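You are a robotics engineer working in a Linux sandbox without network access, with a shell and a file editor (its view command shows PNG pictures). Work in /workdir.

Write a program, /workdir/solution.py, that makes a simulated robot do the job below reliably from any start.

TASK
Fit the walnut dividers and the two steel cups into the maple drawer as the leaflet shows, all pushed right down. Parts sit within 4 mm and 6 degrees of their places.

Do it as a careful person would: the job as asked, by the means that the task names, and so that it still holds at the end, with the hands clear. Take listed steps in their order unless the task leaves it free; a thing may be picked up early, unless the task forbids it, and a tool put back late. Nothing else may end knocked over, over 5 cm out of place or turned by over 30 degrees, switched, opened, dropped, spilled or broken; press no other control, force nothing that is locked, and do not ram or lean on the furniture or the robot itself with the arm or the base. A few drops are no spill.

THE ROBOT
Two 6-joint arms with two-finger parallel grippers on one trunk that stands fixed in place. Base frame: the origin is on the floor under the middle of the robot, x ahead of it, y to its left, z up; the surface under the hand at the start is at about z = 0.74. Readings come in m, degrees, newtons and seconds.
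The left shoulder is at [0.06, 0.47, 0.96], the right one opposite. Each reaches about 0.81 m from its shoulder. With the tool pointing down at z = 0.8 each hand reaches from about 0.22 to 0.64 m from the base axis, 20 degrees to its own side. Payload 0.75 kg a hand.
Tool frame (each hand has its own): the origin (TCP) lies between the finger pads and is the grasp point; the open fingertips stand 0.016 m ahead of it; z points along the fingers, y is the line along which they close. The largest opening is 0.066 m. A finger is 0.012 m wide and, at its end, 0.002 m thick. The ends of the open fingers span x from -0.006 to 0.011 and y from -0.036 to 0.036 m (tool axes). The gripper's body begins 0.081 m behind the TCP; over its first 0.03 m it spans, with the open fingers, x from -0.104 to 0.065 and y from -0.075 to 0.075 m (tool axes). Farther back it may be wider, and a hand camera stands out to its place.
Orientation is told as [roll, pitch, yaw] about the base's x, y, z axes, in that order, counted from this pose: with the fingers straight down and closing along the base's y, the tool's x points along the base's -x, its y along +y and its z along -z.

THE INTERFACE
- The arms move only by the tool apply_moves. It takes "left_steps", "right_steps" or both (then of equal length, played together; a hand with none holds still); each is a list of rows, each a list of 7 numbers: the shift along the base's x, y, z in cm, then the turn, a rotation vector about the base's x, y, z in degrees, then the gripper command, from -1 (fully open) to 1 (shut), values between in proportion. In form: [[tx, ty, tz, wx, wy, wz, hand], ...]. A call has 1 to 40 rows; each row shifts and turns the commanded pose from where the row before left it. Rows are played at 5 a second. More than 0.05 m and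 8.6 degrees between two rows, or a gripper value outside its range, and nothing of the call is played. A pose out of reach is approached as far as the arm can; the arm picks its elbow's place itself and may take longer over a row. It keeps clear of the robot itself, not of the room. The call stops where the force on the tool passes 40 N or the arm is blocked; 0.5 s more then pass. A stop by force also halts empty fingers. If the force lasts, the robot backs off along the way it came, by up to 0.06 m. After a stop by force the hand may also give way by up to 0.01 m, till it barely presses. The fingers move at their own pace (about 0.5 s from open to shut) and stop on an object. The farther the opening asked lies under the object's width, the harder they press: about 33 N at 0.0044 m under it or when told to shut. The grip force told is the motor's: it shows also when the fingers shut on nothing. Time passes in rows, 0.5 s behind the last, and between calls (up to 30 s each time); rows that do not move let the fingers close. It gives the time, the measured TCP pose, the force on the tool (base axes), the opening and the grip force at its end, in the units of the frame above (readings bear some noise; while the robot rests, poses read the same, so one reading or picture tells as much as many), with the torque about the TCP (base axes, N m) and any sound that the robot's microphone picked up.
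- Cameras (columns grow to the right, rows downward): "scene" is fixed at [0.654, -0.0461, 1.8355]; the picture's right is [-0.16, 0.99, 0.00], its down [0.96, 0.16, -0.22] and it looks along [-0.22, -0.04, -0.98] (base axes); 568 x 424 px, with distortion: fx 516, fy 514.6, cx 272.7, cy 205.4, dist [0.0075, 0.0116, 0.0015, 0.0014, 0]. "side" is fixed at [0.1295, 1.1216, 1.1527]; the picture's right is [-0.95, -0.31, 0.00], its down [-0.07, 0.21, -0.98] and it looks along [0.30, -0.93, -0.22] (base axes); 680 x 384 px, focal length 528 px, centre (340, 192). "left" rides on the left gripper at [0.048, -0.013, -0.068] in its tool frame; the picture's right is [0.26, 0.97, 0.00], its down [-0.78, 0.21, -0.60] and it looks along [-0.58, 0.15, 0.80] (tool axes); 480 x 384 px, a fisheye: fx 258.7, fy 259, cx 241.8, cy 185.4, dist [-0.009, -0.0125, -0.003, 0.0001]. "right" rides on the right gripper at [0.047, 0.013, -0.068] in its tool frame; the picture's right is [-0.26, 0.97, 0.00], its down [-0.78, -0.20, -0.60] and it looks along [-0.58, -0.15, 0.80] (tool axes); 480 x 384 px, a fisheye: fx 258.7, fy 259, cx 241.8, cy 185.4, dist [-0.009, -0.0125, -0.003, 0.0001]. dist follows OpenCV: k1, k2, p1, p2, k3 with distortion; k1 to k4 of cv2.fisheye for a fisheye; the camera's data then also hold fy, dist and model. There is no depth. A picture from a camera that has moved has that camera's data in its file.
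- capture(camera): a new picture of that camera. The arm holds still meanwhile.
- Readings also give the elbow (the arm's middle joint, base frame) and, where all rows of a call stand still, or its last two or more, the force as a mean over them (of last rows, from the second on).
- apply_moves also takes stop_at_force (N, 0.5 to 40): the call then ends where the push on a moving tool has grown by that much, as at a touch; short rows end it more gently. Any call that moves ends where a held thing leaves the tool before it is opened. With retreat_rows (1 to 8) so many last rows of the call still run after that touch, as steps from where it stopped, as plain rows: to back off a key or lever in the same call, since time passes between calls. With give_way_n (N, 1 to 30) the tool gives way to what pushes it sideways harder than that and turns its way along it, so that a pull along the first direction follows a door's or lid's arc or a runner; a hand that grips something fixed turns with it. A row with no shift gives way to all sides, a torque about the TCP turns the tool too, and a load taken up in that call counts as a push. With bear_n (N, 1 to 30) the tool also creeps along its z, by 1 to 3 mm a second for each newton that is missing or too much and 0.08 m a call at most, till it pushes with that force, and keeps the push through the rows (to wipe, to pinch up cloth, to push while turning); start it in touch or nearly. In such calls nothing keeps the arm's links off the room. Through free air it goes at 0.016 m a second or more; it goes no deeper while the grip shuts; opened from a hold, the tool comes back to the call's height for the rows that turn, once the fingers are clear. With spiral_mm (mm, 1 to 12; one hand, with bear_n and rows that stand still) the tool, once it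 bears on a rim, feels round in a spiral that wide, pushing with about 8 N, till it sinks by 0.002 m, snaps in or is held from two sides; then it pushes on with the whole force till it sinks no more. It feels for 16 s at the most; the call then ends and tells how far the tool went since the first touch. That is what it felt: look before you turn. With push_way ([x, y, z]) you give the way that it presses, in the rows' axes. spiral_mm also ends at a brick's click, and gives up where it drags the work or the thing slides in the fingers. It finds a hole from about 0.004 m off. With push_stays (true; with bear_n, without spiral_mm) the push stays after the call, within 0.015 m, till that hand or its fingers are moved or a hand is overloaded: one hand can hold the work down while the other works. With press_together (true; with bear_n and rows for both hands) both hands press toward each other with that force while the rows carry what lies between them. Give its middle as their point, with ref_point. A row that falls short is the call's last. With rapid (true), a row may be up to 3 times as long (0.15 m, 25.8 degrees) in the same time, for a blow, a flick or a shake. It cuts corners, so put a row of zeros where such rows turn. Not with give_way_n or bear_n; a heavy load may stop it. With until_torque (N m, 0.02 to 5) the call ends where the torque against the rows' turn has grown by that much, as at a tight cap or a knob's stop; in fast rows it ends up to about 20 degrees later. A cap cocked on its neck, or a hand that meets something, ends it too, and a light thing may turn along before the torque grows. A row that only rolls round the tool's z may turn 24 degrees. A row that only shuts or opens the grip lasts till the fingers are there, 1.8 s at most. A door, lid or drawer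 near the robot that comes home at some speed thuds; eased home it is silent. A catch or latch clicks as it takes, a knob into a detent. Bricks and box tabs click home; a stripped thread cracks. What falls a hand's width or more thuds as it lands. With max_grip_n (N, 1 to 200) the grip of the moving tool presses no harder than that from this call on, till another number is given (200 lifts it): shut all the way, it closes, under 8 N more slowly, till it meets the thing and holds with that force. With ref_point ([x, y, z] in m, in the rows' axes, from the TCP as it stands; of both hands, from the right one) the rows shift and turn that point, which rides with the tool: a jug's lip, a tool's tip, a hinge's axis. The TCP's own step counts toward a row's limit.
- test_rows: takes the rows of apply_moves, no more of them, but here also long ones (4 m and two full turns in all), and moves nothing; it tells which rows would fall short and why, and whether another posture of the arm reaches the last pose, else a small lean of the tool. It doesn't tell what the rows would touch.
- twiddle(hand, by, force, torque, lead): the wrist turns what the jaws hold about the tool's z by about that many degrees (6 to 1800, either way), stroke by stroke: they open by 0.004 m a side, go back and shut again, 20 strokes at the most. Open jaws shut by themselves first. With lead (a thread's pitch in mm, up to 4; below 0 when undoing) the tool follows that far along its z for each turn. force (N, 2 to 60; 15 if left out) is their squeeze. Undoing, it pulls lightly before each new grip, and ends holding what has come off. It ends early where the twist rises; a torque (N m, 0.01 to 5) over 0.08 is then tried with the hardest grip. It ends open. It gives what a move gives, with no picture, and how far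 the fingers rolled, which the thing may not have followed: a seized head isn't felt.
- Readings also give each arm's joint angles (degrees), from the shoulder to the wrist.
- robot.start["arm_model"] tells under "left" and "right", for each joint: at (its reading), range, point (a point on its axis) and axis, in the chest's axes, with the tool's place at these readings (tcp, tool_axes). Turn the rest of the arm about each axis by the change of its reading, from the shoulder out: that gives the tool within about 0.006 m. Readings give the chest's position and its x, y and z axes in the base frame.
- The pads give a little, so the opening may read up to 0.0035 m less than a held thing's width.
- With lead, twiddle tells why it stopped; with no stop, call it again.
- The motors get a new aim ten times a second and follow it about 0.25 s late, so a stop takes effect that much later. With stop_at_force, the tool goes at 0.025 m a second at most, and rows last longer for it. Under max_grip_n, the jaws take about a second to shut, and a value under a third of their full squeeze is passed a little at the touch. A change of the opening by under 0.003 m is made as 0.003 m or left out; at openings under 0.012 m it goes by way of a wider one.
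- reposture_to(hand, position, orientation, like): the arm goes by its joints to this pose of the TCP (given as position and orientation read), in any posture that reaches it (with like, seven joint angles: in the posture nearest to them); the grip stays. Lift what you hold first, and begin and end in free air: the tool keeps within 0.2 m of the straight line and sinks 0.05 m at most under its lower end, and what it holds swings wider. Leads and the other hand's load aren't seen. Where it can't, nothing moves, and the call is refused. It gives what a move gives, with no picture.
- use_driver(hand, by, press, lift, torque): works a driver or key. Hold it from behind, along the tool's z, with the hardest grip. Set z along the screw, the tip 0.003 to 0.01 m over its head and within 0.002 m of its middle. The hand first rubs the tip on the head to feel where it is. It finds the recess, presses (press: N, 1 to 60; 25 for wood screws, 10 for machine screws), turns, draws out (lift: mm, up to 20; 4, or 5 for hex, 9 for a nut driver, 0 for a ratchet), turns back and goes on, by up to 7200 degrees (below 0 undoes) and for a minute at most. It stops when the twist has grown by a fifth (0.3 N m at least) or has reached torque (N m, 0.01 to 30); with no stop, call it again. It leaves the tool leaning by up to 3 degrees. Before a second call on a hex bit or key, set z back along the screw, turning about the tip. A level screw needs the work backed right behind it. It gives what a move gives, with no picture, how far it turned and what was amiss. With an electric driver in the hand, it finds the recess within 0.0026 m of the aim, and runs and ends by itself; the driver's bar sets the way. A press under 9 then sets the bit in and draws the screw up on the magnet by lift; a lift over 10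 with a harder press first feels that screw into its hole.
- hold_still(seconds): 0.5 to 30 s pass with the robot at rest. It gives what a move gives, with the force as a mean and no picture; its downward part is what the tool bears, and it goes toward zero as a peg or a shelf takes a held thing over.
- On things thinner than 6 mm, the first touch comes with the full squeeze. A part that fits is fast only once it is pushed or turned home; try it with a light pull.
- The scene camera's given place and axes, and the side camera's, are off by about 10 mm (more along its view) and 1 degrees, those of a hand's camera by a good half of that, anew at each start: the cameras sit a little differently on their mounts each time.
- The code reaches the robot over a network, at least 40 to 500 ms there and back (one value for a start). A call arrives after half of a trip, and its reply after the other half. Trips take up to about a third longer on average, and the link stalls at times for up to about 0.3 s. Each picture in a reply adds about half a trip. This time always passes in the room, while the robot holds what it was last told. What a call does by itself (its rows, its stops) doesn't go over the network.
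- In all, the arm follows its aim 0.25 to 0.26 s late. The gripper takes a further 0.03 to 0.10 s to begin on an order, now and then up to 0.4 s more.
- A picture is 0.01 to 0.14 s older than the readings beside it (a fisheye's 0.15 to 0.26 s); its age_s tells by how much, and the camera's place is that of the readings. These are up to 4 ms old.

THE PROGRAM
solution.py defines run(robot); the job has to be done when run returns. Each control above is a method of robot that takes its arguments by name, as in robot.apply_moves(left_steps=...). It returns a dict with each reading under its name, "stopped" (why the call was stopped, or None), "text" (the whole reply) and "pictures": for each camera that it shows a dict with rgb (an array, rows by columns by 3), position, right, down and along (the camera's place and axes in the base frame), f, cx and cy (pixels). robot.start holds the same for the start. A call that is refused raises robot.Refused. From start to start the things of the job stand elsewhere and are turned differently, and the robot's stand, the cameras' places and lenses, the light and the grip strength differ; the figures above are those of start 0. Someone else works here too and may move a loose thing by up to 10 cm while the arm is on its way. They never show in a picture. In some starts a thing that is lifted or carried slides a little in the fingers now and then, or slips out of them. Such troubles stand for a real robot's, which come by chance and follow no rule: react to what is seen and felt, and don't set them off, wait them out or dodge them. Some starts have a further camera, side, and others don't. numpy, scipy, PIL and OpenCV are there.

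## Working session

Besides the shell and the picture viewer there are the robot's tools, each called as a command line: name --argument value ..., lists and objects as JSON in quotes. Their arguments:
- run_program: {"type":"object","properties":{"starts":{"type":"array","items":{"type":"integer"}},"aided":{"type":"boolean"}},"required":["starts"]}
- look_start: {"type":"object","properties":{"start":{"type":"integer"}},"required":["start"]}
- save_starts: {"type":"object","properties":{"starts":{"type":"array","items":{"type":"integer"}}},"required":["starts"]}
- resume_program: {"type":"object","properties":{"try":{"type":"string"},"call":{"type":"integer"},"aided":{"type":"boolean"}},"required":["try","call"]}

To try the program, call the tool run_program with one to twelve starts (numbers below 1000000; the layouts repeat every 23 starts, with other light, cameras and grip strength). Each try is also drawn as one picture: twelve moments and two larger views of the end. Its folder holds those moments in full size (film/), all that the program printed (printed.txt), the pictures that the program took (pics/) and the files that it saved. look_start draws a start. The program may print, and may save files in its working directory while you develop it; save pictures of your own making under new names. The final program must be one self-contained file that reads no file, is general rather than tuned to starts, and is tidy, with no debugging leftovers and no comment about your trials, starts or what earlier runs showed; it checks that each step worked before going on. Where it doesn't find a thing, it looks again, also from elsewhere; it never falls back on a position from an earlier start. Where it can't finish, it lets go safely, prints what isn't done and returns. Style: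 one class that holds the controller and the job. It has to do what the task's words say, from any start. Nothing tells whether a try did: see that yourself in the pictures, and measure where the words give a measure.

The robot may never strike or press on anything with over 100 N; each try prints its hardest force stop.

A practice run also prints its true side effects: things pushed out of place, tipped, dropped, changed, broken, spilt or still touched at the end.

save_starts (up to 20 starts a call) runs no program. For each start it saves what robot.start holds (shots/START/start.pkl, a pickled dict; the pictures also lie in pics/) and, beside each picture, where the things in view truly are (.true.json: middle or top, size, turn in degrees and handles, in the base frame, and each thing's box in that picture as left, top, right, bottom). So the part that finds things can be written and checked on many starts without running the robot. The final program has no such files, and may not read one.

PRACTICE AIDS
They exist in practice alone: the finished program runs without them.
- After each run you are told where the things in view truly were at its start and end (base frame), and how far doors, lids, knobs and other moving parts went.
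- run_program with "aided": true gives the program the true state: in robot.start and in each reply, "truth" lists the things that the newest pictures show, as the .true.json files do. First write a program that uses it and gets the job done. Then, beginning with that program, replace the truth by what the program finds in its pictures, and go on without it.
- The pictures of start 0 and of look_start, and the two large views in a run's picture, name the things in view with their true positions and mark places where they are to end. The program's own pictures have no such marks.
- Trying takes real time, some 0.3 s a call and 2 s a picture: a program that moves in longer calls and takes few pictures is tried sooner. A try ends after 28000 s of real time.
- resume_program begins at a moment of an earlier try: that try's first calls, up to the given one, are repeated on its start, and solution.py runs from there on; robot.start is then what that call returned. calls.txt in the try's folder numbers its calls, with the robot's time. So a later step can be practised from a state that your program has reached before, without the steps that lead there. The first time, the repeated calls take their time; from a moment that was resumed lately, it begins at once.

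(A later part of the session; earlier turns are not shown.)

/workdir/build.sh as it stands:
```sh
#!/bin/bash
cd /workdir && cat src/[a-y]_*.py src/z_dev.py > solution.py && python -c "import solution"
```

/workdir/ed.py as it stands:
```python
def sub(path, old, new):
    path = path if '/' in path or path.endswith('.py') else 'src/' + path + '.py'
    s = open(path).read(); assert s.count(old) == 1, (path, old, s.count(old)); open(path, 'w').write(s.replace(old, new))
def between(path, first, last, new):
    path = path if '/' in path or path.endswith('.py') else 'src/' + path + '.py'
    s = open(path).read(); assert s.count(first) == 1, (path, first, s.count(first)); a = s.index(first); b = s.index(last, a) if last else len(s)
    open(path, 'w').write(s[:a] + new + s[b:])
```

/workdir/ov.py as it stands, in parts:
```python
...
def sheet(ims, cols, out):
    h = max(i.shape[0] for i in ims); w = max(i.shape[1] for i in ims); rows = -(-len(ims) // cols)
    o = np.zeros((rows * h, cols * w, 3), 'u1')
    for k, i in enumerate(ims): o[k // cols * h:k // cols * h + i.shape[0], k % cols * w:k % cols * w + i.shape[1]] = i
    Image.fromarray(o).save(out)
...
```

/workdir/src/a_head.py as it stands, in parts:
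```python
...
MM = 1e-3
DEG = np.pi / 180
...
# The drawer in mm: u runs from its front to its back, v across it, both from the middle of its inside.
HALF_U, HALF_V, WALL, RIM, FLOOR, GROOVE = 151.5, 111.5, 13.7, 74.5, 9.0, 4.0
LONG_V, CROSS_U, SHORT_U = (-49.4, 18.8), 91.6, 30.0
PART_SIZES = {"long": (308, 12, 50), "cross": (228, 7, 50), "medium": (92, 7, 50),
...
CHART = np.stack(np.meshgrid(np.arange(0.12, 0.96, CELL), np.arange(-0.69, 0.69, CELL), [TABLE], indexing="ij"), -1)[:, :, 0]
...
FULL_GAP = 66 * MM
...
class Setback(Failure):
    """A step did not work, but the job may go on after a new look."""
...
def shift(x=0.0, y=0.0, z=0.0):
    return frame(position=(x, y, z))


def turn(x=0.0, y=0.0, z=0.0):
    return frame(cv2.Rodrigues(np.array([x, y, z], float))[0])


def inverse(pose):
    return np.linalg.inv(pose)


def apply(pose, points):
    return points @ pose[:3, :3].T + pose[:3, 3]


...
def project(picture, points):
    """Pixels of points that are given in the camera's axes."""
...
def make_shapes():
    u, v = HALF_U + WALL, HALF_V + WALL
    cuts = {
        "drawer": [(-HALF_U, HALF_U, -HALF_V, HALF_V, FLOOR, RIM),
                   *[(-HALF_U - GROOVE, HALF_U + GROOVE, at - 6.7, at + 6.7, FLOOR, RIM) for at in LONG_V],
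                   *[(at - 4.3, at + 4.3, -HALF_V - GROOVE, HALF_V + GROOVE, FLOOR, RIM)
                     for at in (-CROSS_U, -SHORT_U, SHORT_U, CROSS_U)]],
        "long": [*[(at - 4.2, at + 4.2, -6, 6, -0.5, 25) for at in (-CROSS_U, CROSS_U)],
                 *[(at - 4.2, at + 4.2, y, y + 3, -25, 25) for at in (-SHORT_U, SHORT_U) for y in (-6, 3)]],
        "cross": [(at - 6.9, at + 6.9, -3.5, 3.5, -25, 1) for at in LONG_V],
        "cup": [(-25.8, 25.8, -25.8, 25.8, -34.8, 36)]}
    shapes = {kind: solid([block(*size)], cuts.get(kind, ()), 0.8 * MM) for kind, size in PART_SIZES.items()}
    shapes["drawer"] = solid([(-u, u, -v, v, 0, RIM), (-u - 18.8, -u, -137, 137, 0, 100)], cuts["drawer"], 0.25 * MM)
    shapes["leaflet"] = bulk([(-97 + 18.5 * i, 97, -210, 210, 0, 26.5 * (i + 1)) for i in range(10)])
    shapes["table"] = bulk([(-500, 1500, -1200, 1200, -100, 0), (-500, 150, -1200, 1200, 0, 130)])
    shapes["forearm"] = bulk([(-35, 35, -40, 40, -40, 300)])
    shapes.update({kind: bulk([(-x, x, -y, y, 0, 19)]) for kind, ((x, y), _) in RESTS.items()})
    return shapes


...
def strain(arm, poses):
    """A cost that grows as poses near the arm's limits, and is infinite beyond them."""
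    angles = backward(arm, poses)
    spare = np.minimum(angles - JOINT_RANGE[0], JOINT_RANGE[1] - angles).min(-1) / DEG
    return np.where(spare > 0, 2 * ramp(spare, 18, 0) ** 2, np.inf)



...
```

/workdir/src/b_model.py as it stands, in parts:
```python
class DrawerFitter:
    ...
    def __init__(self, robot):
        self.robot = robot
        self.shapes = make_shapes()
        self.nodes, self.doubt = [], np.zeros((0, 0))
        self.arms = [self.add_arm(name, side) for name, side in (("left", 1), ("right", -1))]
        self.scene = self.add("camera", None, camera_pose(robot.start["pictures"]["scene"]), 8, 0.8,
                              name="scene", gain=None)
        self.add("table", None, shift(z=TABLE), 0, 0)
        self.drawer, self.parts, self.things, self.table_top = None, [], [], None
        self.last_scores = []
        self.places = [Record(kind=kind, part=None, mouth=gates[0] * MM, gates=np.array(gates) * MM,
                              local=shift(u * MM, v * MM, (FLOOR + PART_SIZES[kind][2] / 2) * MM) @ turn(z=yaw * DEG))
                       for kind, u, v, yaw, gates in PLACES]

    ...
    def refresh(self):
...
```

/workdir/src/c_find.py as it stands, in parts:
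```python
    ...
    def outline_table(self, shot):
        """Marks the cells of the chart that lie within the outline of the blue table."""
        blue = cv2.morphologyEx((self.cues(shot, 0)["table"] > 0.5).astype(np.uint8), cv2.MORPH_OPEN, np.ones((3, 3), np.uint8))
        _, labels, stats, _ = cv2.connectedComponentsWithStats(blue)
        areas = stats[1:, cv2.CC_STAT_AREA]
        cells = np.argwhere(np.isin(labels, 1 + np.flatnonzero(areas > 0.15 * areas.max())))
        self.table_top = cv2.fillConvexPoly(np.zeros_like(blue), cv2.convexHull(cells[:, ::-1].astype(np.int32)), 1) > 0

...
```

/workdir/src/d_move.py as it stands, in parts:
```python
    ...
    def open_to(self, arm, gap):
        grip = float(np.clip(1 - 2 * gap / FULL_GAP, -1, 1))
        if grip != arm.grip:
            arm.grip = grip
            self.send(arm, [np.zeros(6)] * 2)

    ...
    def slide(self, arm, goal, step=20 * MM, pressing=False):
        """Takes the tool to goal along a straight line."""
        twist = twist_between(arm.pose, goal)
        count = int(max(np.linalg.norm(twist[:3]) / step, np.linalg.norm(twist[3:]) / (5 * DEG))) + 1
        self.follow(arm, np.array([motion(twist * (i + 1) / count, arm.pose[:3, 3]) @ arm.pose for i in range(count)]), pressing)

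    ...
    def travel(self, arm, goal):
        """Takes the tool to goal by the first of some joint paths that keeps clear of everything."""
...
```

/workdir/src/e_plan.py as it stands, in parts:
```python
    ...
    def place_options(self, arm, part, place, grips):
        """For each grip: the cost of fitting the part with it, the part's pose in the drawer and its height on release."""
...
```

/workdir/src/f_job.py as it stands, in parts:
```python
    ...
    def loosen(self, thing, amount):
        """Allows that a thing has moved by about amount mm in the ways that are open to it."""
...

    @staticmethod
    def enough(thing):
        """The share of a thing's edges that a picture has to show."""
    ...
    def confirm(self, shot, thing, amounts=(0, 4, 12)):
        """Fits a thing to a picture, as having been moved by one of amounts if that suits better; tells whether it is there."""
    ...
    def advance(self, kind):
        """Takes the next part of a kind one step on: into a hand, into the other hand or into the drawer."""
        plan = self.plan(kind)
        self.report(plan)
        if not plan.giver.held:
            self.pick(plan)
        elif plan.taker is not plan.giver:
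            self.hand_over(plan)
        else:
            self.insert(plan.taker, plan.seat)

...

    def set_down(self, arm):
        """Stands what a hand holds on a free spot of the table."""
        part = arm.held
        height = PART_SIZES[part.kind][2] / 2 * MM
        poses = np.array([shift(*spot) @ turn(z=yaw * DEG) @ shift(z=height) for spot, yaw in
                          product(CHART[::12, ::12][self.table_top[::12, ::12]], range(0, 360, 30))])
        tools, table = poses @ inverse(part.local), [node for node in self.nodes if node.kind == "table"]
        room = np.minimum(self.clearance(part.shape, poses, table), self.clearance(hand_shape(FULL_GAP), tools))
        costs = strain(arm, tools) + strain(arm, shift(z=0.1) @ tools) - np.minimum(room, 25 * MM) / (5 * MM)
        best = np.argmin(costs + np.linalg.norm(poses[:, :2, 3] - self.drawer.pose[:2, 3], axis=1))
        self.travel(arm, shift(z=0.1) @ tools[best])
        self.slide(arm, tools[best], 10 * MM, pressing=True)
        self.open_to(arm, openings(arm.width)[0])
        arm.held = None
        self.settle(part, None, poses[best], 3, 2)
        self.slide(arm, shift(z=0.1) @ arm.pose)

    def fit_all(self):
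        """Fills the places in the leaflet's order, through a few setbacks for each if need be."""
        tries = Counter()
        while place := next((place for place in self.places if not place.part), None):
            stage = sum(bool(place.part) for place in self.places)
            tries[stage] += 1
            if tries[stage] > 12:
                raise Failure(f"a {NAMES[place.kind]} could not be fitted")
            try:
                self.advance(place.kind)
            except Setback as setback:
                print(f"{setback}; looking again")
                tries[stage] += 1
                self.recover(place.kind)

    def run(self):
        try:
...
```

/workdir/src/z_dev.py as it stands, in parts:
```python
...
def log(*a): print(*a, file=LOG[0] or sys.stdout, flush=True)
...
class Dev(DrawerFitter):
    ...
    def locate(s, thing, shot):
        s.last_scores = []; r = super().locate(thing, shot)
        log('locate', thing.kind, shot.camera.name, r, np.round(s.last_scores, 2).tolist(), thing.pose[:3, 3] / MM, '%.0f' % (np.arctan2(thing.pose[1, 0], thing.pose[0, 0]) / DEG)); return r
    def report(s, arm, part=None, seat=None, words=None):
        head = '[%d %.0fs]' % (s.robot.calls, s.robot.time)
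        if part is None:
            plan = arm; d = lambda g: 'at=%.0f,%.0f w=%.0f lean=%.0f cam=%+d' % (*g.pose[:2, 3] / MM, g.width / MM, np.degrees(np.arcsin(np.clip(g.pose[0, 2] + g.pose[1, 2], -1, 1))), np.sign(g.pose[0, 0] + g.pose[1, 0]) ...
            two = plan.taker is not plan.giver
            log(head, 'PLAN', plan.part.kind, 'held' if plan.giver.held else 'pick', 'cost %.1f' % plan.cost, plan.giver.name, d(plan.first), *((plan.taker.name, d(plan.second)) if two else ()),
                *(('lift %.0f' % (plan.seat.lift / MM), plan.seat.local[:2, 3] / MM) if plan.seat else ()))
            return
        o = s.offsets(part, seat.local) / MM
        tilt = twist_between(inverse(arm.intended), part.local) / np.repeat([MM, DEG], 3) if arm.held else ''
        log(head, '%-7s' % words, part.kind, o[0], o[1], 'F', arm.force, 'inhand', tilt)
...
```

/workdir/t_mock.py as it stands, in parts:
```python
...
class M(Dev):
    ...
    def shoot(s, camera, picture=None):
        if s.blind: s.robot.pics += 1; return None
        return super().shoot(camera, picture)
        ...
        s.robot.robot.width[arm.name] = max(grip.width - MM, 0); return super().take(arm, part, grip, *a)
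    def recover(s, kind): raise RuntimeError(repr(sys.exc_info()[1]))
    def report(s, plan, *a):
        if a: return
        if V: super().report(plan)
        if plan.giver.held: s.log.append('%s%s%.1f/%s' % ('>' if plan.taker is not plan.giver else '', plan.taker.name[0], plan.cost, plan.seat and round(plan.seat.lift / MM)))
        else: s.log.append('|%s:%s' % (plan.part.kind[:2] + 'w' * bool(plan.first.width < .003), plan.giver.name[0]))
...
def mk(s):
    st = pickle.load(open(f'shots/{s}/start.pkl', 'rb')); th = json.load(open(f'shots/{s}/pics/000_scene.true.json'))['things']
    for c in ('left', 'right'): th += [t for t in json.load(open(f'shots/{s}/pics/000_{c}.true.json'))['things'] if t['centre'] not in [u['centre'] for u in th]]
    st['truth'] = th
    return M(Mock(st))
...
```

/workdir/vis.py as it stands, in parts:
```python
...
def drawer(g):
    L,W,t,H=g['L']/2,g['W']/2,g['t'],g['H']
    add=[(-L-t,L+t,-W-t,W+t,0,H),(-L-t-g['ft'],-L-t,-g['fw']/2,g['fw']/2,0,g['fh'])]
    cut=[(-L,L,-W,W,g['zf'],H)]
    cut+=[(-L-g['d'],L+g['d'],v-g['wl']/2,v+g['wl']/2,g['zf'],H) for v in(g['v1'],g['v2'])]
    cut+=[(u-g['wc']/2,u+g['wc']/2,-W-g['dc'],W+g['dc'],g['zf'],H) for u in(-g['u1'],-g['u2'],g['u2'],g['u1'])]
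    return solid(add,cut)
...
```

```bash
cd /workdir; python - <<'E'
from ed import *
sub('f_job', '''    def set_down(self, arm):''', '''    def draw_nearer(self):
        """Hooks a hand behind the drawer's near wall and draws it a little towards the robot."""
        walls = np.array([(-HALF_U - WALL, 0, PLATE), (HALF_U, 0, RIM), (0, HALF_V, RIM), (0, -HALF_V, RIM)]) * MM
        hook = shift(*min(apply(self.drawer.pose, walls), key=lambda point: point[0])) @ shift(32 * MM, 0, 3 * MM) @ turn(y=np.pi)
        arm = min(self.arms, key=lambda arm: strain(arm, hook) + strain(arm, shift(-0.06) @ hook) + 100 * bool(arm.held))
        self.open_to(arm, 0)
        self.travel(arm, shift(z=60 * MM) @ hook)
        self.confirm(self.shoot(arm.camera), self.drawer)
        for x, z in ((0, 0), (-62, 0), (-45, 0), (-45, 70)):
            self.slide(arm, shift(x * MM, 0, z * MM) @ hook, 6 * MM, pressing=True)
        self.drawer.local = shift(-38 * MM) @ self.drawer.local
        self.loosen(self.drawer, 8)
        self.refresh()
        self.open_to(arm, FULL_GAP)
        if not self.confirm(self.shoot(arm.camera), self.drawer):
            raise Setback("the drawer is not where it was drawn to")

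    def set_down(self, arm):''')
sub('a_head', "HALF_U, HALF_V, WALL, RIM, FLOOR, GROOVE = 151.5, 111.5, 13.7, 74.5, 9.0, 4.0\n", "HALF_U, HALF_V, WALL, RIM, PLATE, FLOOR, GROOVE = 151.5, 111.5, 13.7, 74.5, 100.0, 9.0, 4.0\n")
sub('a_head', "-137, 137, 0, 100)]", "-137, 137, 0, PLATE)]")
sub('f_job', '''        plan = self.plan(kind)
        self.report(plan)
''', '''        if not self.drawn and not self.reachable(kind):
            self.drawn = True
            self.draw_nearer()
        plan = self.plan(kind)
        self.report(plan)
''')
sub('e_plan', '''    @staticmethod
    def pairs(''', '''    def reachable(self, kind):
        """Tells whether some hand can hold a part of a kind in each of the places that are left for it."""
        part, grips = next(part for part in self.parts if part.kind == kind and part.parent is not self.drawer), self.grips(kind)
        return all(any(self.place_options(arm, part, place, grips)[0].min() < 7 for arm in self.arms)
                   for place in self.places if place.kind == kind and not place.part)

    @staticmethod
    def pairs(''')
sub('b_model', "        self.last_scores = []\n", "        self.last_scores = []\n        self.drawn = False\n")
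sub('f_job', """        poses = np.array([shift(*spot) @ turn(z=yaw * DEG) @ shift(z=height) for spot, yaw in
                          product(CHART[::12, ::12][self.table_top[::12, ::12]], range(0, 360, 30))])
""", """        inner = cv2.erode(self.table_top.astype(np.uint8), np.ones((45, 45), np.uint8), borderValue=0) > 0
        poses = np.array([shift(*spot) @ turn(z=yaw * DEG) @ shift(z=height) for spot, yaw in
                          product(CHART[::10, ::10][inner[::10, ::10]], range(0, 360, 30))])
""")
sub('f_job', """        tries = Counter()
""", """        tries, troubled = Counter(), False
""")
sub('f_job', """            try:
                self.advance(place.kind)
            except Setback as setback:
                print(f"{setback}; looking again")
                tries[stage] += 1
                self.recover(place.kind)
""", """            try:
                if troubled:
                    self.recover(place.kind)
                troubled = False
                self.advance(place.kind)
            except Setback as setback:
                print(f"{setback}; looking again")
                self.report(setback)
                tries[stage] += 1
                troubled = True
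""")
sub('z_dev', """    def recover(s, kind):
        log('[%d %.0fs] SETBACK' % (s.robot.calls, s.robot.time), repr(sys.exc_info()[1])); super().recover(kind)
""", "")
sub('z_dev', """        if part is None:
""", """        if isinstance(arm, Exception): return log(head, 'SETBACK', arm)
        if part is None:
""")
sub('z_dev', "np.round(s.last_scores, 2).tolist()", "np.round(np.array(s.last_scores, float), 2).tolist()")
sub('t_mock.py', """    def recover(s, kind): raise RuntimeError(repr(sys.exc_info()[1]))
""", """    def draw_nearer(s): s.log.append('DRAW'); super().draw_nearer()
""")
sub('t_mock.py', """        if a: return
""", """        if isinstance(plan, Exception): raise RuntimeError(repr(plan))
        if a: return
""")
E
./build.sh; export OMP_NUM_THREADS=1 OPENBLAS_NUM_THREADS=1; python t_mock.py 22 & python t_mock.py 13; wait; python - <<'E'
from t_mock import *
ims=[]
for s in (0,22,18,5):
    j = mk(s); j.log=[]; shot = j.shoot(j.scene, j.robot.start['pictures']['scene']); j.outline_table(shot)
    px = project(shot.picture, apply(inverse(shot.camera.pose), CHART)).astype('f4')
    im = cv2.remap(shot.picture['rgb'], px, None, cv2.INTER_LINEAR); c,_ = cv2.findContours(j.table_top.astype('u1'), cv2.RETR_EXTERNAL, cv2.CHAIN_APPROX_SIMPLE); cv2.drawContours(im, c, -1, (255,0,0)); ims.append(im)
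    print(s, CHART[j.table_top].min(0), CHART[j.table_top].max(0))
from ov import sheet; sheet(ims, 2, 'tmp/ov.png')
E
```

```text
Stopped because a short divider could not be fitted. Not fitted: short divider, steel cup, steel cup.
22 sim 895 pics 200 cpu 25 |lo:r r0.3/0(25,28)|lo:r r1.4/0(25,25) DRAW|cr:r r0.1/0(25,25)|cr:r >l23.4/None >r9.2/14 r4.5/14(20,25)|me:l l0.7/0(25,25)|me:l l3.1/5(31,20)|sh:l >r6.5/18 r3.2/18(20,29)|sh:l >r23.4/None >l23.7/None >r23.4/None >l23.7/None >r23.4/None >l23.7/None >r23.4/None >l23.7/None >r23.4/None >l23.7/None >r23.4/None
13 sim 805 pics 208 cpu 49 |lo:r r1.8/0(25,25)|lo:r >l8.3/0 l1.1/0(20,25)|cr:r r0.9/0(25,27)|cr:r >l4.8/0 l0.4/0(25,31)|me:l l4.4/18(25,31)|me:l >r9.6/24 r5.2/24(25,27)|sh:l l0.9/0(25,25)|sh:l l5.0/24(25,25)|cuw:l l1.0/5(31,27)|cu:l l3.2/14(20,25)
0 [ 0.3 -0.6  0.7] [0.9 0.4 0.7]
22 [ 0.3 -0.7  0.7] [0.9 0.4 0.7]
18 [ 0.2 -0.7  0.7] [0.8 0.4 0.7]
5 [ 0.2 -0.4  0.7] [0.8 0.5 0.7]
```

View /workdir/tmp/ov.png

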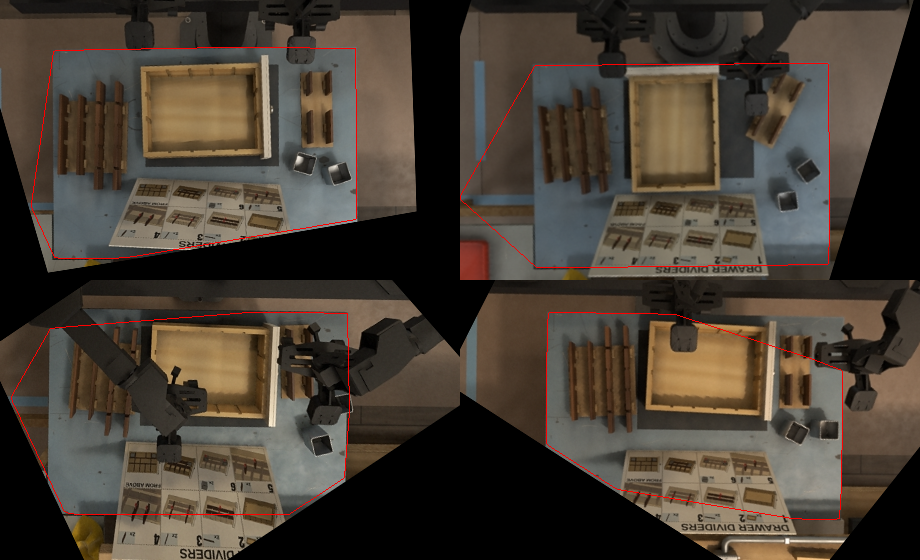

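```bash
cd /workdir; ls; wc -l src/*.py solution.py
```

```text
anA.py
anA2.py
build.sh
core.py
dev.py
ed.py
expA.py
expB.py
fit2.py
fit3.py
fitgeo.py
kin.py
lib0.py
mont.py
ov.py
ov2.py
pics
runs
shots
solution.py
src
src_010
start0
t1.py
t2.py
t3.py
t4.py
t5.py
t6.py
t7.py
t_bench.py
t_bev.py
t_bev2.py
t_col.py
t_col2.py
t_find.py
t_fric.py
t_fric2.py
t_fric3.py
t_fric4.py
t_fric5.py
t_fric6.py
t_fric7.py
t_gate.py
t_mock.py
t_mount.py
t_own.py
t_plan.py
t_rack.py
t_tau.py
t_tau2.py
t_track.py
t_why.py
t_why2.py
t_wig.py
t_z.py
tmp
vis.py
zoom.py
   275 src/a_head.py
   102 src/b_model.py
   249 src/c_eyes.py
    92 src/c_find.py
   139 src/d_move.py
   128 src/e_plan.py
   325 src/f_job.py
    76 src/z_dev.py
  1386 solution.py
  2772 total
```

```bash
cd /workdir; cat src/f_job.py
```

```text
    # Looking: the estimate is confirmed before each step, and what is not there is sought.

    def loosen(self, thing, amount):
        """Allows that a thing has moved by about amount mm in the ways that are open to it."""
        if thing.parent in self.arms:
            across = np.abs(thing.local[1, :3])
            shifts, turns = 1 - 0.92 * across, 0.08 + 1.4 * across
        elif thing.parent is None:
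            shifts, turns = (1, 1, 0), (0, 0, 1.5 if thing.kind == "cup" else 0.3)
        elif thing.parent is self.drawer:
            shifts, turns = (0.15, 0.1, 1), (0.15, 30 / PART_SIZES[thing.kind][0], 0.05)
        else:
            shifts, turns = (1, 0.5, 0.05), (1.2, 0.05, 0.2)
        self.unsettle(thing, amount * np.array(shifts), amount * np.array(turns))

    @staticmethod
    def enough(thing):
        """The share of a thing's edges that a picture has to show."""
        return 0.52 if thing.kind == "cup" else 0.62

    def confirm(self, shot, thing, amounts=(0, 4, 12)):
        """Fits a thing to a picture, as having been moved by one of amounts if that suits better; tells whether it is there."""
        before = self.remember()
        best, least = before, self.enough(thing)
        for amount in amounts[:None if thing.parent else 2]:
            self.recall(before)
            self.loosen(thing, amount)
            share = self.fit(shot, self.family(thing))
            if share > least + 0.008 * amount:
                best, least = self.remember(), share + 0.07
            if least > 0.85:
                break
        self.recall(best)
        return best is not before

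    def look(self, arm, part, slip=1.0):
        """Fits the drawer and a part that is going into it to the pictures of both hands; tells whether the part was seen."""
        self.loosen(self.drawer, 0.2)
        self.loosen(part, slip)
        side, own = (self.shoot(each.camera) for each in (self.other(arm), arm))
        if not any([self.confirm(shot, self.drawer) for shot in (side, own)]):
            raise Setback("the drawer is not where it was")
        seen = self.confirm(side, part, (0, 4, 12, 20))
        return self.confirm(own, part, (0,) if seen else (0, 4, 12)) or seen

    def seek(self, thing):
        """Finds a thing with the scene camera, or else with the free hands from several places."""
        if self.locate(thing, self.shoot(self.scene)):
            return
        for y, arm in product((0.1, 0.4, -0.1), self.arms):
            if not arm.held:
                self.travel(arm, shift(0.33, y * arm.side, 1.04) @ turn(y=np.pi))
                if self.locate(thing, self.shoot(arm.camera)):
                    return self.park(arm)
        raise Failure(f"the {NAMES[thing.kind]} was not found")

    def survey(self):
        """Finds all things from above, then lets each hand's camera see the drawer."""
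        for arm in self.arms:
            self.park(arm)
        self.outline_table(self.shoot(self.scene))
        for kind in ("drawer", *RESTS, "leaflet", "cup", "cup"):
            thing = self.add(kind, None, shift(z=-1), 0, 0)
            if kind == "drawer":
                self.drawer = thing
            elif kind == "cup":
                self.parts.append(thing)
            elif kind in RESTS:
                self.parts += [self.add(each, thing, shift(x * MM, y * MM, 31 * MM), (1, 0.4, 0.2), (0.5, 0.1, 0.2))
                               for each, x, y in RESTS[kind][1]]
            self.seek(thing)
        for arm in self.arms:
            shots = [self.shoot(arm.camera, self.robot.start["pictures"][arm.name])]
            for back, aside, height, yaw in ((0.14, 0.1, 1.0, 0), (0.08, 0.06, 0.93, -30)):
                self.travel(arm, shift(self.drawer.pose[0, 3] - back, self.drawer.pose[1, 3] + aside * arm.side, height)
                            @ turn(z=yaw * DEG * arm.side) @ turn(y=np.pi))
                shots.append(self.shoot(arm.camera))
                if len(shots) == 2:
                    self.calibrate(arm.camera, shots)
                if not self.confirm(shots[-1], self.drawer):
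                    self.park(arm)
                    self.seek(self.drawer)
            self.park(arm)

    # The job.

    def take(self, arm, part, grip, away):
        """Comes at a part from the direction away, closes on it by the given grip and checks the hold."""
        self.open_to(arm, openings(grip.width)[0])
        self.travel(arm, shift(*away * 65 * MM) @ part.pose @ grip.pose)
        rest = part.parent if part.parent and part.parent.kind in RESTS else None
        for thing in filter(None, (rest, part)):
            self.loosen(thing, 2)
        for height in (28 * MM, 0, 0):
            shot = self.shoot(arm.camera)
            if rest and len(self.family(rest)) > 1:
                self.confirm(shot, rest)
            if not self.confirm(shot, part):
                raise Setback(f"the {NAMES[part.kind]} is not where it should be")
            goal = shift(*away * height) @ part.pose @ grip.pose
            if np.linalg.norm(twist_between(arm.pose, goal)[:3]) > 2 * MM:
                self.slide(arm, goal)
        self.open_to(arm, 0)
        if abs(arm.gap - grip.width + 1.5 * MM) > 3 * MM:
            raise Setback(f"the {arm.name} hand missed the {NAMES[part.kind]}")
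        error = twist_between(inverse(grip.pose), inverse(arm.pose) @ part.pose) * [1, 0, 1, 0, 1, 0]
        across = np.abs(grip.pose[:3, 1])
        self.settle(part, arm, motion(error, inverse(grip.pose)[:3, 3]) @ inverse(grip.pose), 1.2 - 0.9 * across, 0.4 + 1.1 * across)
        arm.held, arm.width, arm.intended = part, grip.width, grip.pose
        if part in self.things:
            self.things.remove(part)

    def pick(self, plan):
        arm = plan.giver
        self.take(arm, plan.part, plan.first, np.array([0, 0, 1.0]))
        self.slide(arm, shift(z=70 * MM) @ arm.pose)
        if not self.holds(arm):
            raise Setback(f"the {NAMES[plan.part.kind]} did not come along")

    def holds(self, arm):
        """Sees how the part sits in the hand, and tells whether it is there: by the opening, unless it is too thin."""
        self.loosen(arm.held, 1.5)
        seen = self.confirm(self.shoot(arm.camera), arm.held)
        return arm.gap > max(arm.width - 4.5 * MM, 0.4 * MM) or seen and arm.width < 5 * MM

    def hand_over(self, plan):
        giver, taker, part = plan.giver, plan.taker, plan.part
        self.travel(giver, plan.meeting @ inverse(part.local))
        self.take(taker, part, plan.second, -(part.pose @ plan.second.pose)[:3, 2])
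        giver.held = None
        self.open_to(giver, openings(giver.width)[1] + 6 * MM)
        self.slide(giver, giver.pose @ shift(z=-70 * MM))
        self.park(giver)
        if not self.holds(taker):
            raise Setback(f"the {NAMES[part.kind]} did not change hands")

    def offsets(self, part, local):
        """Where a part's two lower ends are from their seats: along, across and up."""
        length, _, height = np.array(PART_SIZES[part.kind]) * MM
        ends = np.array([[-length / 2, 0, -height / 2], [length / 2, 0, -height / 2]])
        return apply(inverse(self.drawer.pose @ local) @ part.pose, ends) - ends

    def wiggle(self, arm, seat, ends, goal, size):
        """Lowers the held part from the heights of its ends to goal, circling so that it drops in where it can."""
        length, _, tall = np.array(PART_SIZES[arm.held.kind]) * MM
        slope = np.clip(ends[0] - ends[1], -4 * MM, 4 * MM)
        poses, rows = [], 36
        for row, height in enumerate(np.linspace(ends.max() - abs(slope) / 2, goal, rows), 1):
            swing = size * min(1, row / 3, (rows - row) / 3)
            foot = shift(0.8 * swing * np.sin(row * 0.8), swing * np.sin(row * 1.2), height - tall / 2)
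            poses.append(foot @ turn(y=slope / length * (1 - row / rows), z=swing / max(length, 0.12) * np.sin(row * 0.5)) @ shift(z=tall / 2))
        self.follow(arm, self.drawer.pose @ seat.local @ np.array(poses) @ inverse(arm.held.local), pressing=True)

    def lower(self, arm, seat, height, pressing=False):
        """Takes the held part straight to a height over its seat."""
        self.slide(arm, self.drawer.pose @ seat.local @ shift(z=height) @ inverse(arm.held.local), (5 if pressing else 10) * MM, pressing)

    def sink(self, arm, seat):
        """Works the held part down past each edge on which it may catch; tells whether it got all the way."""
        part, stalls = arm.held, 0
        bottom = max(seat.lift - MM, 0) or -4 * MM
        for _ in range(16):
            ends = self.offsets(part, seat.local)[:, 2]
            top = ends.max()
            if ends.mean() < seat.lift + 1.5 * MM and top < seat.lift + 4 * MM:
                return True
            if stalls > 3:
                break
            gate = max(gate for gate in (*seat.place.gates, -1) if gate < top + FLARE + 2 * MM)
            if stalls or top < gate + 9 * MM:
                goal = max(np.clip(gate - FLARE - 5 * MM, top - 15 * MM, top - 8 * MM), bottom)
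                self.wiggle(arm, seat, ends + MM, goal, (1.3 + 0.4 * stalls) * MM)
                words = f"wiggle{stalls}"
            else:
                goal = max(ends.mean() - 22 * MM, gate + 3 * MM, bottom)
                self.lower(arm, seat, goal, pressing=True)
                words = "down"
            self.look(arm, part)
            self.report(arm, part, seat, words)
            stalls = stalls + 1 if self.offsets(part, seat.local)[:, 2].max() > goal + max(0.33 * (top - goal), 4 * MM) else 0
        return False

    def insert(self, arm, seat):
        part, place = arm.held, seat.place
        mouth = self.drawer.pose @ seat.local @ shift(z=place.mouth)
        self.travel(arm, shift(z=HOVER) @ mouth @ inverse(part.local))
        self.watch(self.other(arm), mouth[:3, 3], mouth[:3, 1], place.mouth + HOVER)
        if not self.look(arm, part, 3):
            raise Setback(f"the {NAMES[part.kind]} is not seen in the hand")
        for _ in range(2):
            for height in (14 * MM, 4 * MM):
                self.lower(arm, seat, place.mouth + height)
                self.look(arm, part)
                self.report(arm, part, seat, "hover")
            if self.sink(arm, seat):
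                break
        else:
            raise Setback(f"the {NAMES[part.kind]} did not go in")
        self.open_to(arm, openings(arm.width)[1])
        arm.held, place.part, place.local = None, part, seat.local
        self.settle(part, self.drawer, seat.local, (0.6, 0.4, 0), (0.5, 0, 0.2))
        self.slide(arm, shift(z=75 * MM) @ arm.pose)
        self.look(arm, part, 2)
        self.report(arm, part, seat, "seated")
        self.judge(place)

    def judge(self, place):
        """Counts a place as open again if its part stands proud."""
        part = place.part
        if self.offsets(part, place.local)[:, 2].max() > 3 * MM:
            place.part = None
            self.settle(part, None, part.pose, 2, 1)
            raise Setback(f"the {NAMES[part.kind]} is not right down")

    def report(self, *what):
        pass

    def advance(self, kind):
        """Takes the next part of a kind one step on: into a hand, into the other hand or into the drawer."""
        if not self.drawn and not self.reachable(kind):
            self.drawn = True
            self.draw_nearer()
        plan = self.plan(kind)
        self.report(plan)
        if not plan.giver.held:
            self.pick(plan)
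        elif plan.taker is not plan.giver:
            self.hand_over(plan)
        else:
            self.insert(plan.taker, plan.seat)

    def back_off(self):
        """Takes the hands out of what they have reached into, and the empty ones out of the way."""
        for arm in sorted(self.arms, key=lambda arm: bool(arm.held)):
            if arm.held and not self.holds(arm):
                raise Failure(f"the {NAMES[arm.held.kind]} was dropped")
            if not arm.held and arm.grip > 0.99:
                self.open_to(arm, min(arm.gap + 14 * MM, FULL_GAP))
            posture = [arm.angles + arm.errors]
            if not arm.held and self.apart(arm, posture) < 25 * MM:
                self.slide(arm, arm.pose @ shift(z=-60 * MM))
            elif min(self.clearance(*piece)[0] for piece in self.pieces(arm, posture)) < 25 * MM:
                self.slide(arm, frame(arm.pose[:3, :3], np.r_[arm.pose[:2, 3], TABLE + 0.17]))
            if not arm.held:
                self.park(arm)

    def recover(self, kind):
        """Sees where everything is now; the drawer and the parts of a kind have to be found."""
        self.back_off()
        shot = self.shoot(self.scene)
        for thing in list(self.things):
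            if thing.kind != "leaflet" and self.family(thing):
                self.loosen(thing, 2)
                if not self.confirm(shot, thing):
                    if thing is self.drawer or kind in [part.kind for part in self.family(thing)]:
                        self.seek(thing)
                    else:
                        self.locate(thing, shot)

    def draw_nearer(self):
        """Hooks a hand behind the drawer's near wall and draws it a little towards the robot."""
        walls = np.array([(-HALF_U - WALL, 0, PLATE), (HALF_U, 0, RIM), (0, HALF_V, RIM), (0, -HALF_V, RIM)]) * MM
        hook = shift(*min(apply(self.drawer.pose, walls), key=lambda point: point[0])) @ shift(32 * MM, 0, 3 * MM) @ turn(y=np.pi)
        arm = min(self.arms, key=lambda arm: strain(arm, hook) + strain(arm, shift(-0.06) @ hook) + 100 * bool(arm.held))
        self.open_to(arm, 0)
        self.travel(arm, shift(z=60 * MM) @ hook)
        self.confirm(self.shoot(arm.camera), self.drawer)
        for x, z in ((0, 0), (-62, 0), (-45, 0), (-45, 70)):
            self.slide(arm, shift(x * MM, 0, z * MM) @ hook, 6 * MM, pressing=True)
        self.drawer.local = shift(-38 * MM) @ self.drawer.local
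        self.loosen(self.drawer, 8)
        self.refresh()
        self.open_to(arm, FULL_GAP)
        if not self.confirm(self.shoot(arm.camera), self.drawer):
            raise Setback("the drawer is not where it was drawn to")

    def set_down(self, arm):
        """Stands what a hand holds on a free spot of the table."""
        part = arm.held
        height = PART_SIZES[part.kind][2] / 2 * MM
        inner = cv2.erode(self.table_top.astype(np.uint8), np.ones((45, 45), np.uint8), borderValue=0) > 0
        poses = np.array([shift(*spot) @ turn(z=yaw * DEG) @ shift(z=height) for spot, yaw in
                          product(CHART[::10, ::10][inner[::10, ::10]], range(0, 360, 30))])
        tools, table = poses @ inverse(part.local), [node for node in self.nodes if node.kind == "table"]
        room = np.minimum(self.clearance(part.shape, poses, table), self.clearance(hand_shape(FULL_GAP), tools))
        costs = strain(arm, tools) + strain(arm, shift(z=0.1) @ tools) - np.minimum(room, 25 * MM) / (5 * MM)
        best = np.argmin(costs + np.linalg.norm(poses[:, :2, 3] - self.drawer.pose[:2, 3], axis=1))
        self.travel(arm, shift(z=0.1) @ tools[best])
        self.slide(arm, tools[best], 10 * MM, pressing=True)
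        self.open_to(arm, openings(arm.width)[0])
        arm.held = None
        self.settle(part, None, poses[best], 3, 2)
        self.slide(arm, shift(z=0.1) @ arm.pose)

    def fit_all(self):
        """Fills the places in the leaflet's order, through a few setbacks for each if need be."""
        tries, troubled = Counter(), False
        while place := next((place for place in self.places if not place.part), None):
            stage = sum(bool(place.part) for place in self.places)
            tries[stage] += 1
            if tries[stage] > 12:
                raise Failure(f"a {NAMES[place.kind]} could not be fitted")
            try:
                if troubled:
                    self.recover(place.kind)
                troubled = False
                self.advance(place.kind)
            except Setback as setback:
                print(f"{setback}; looking again")
                self.report(setback)
                tries[stage] += 1
                troubled = True

    def run(self):
        try:
            self.survey()
            self.fit_all()
        except Failure as failure:
            missing = ", ".join(NAMES[place.kind] for place in self.places if not place.part)
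            print(f"Stopped because {failure}. Not fitted: {missing}.")
        for step, arm in product((self.set_down, self.park), self.arms):
            if step == self.park or arm.held:
                with suppress(Failure):
                    step(arm)
```

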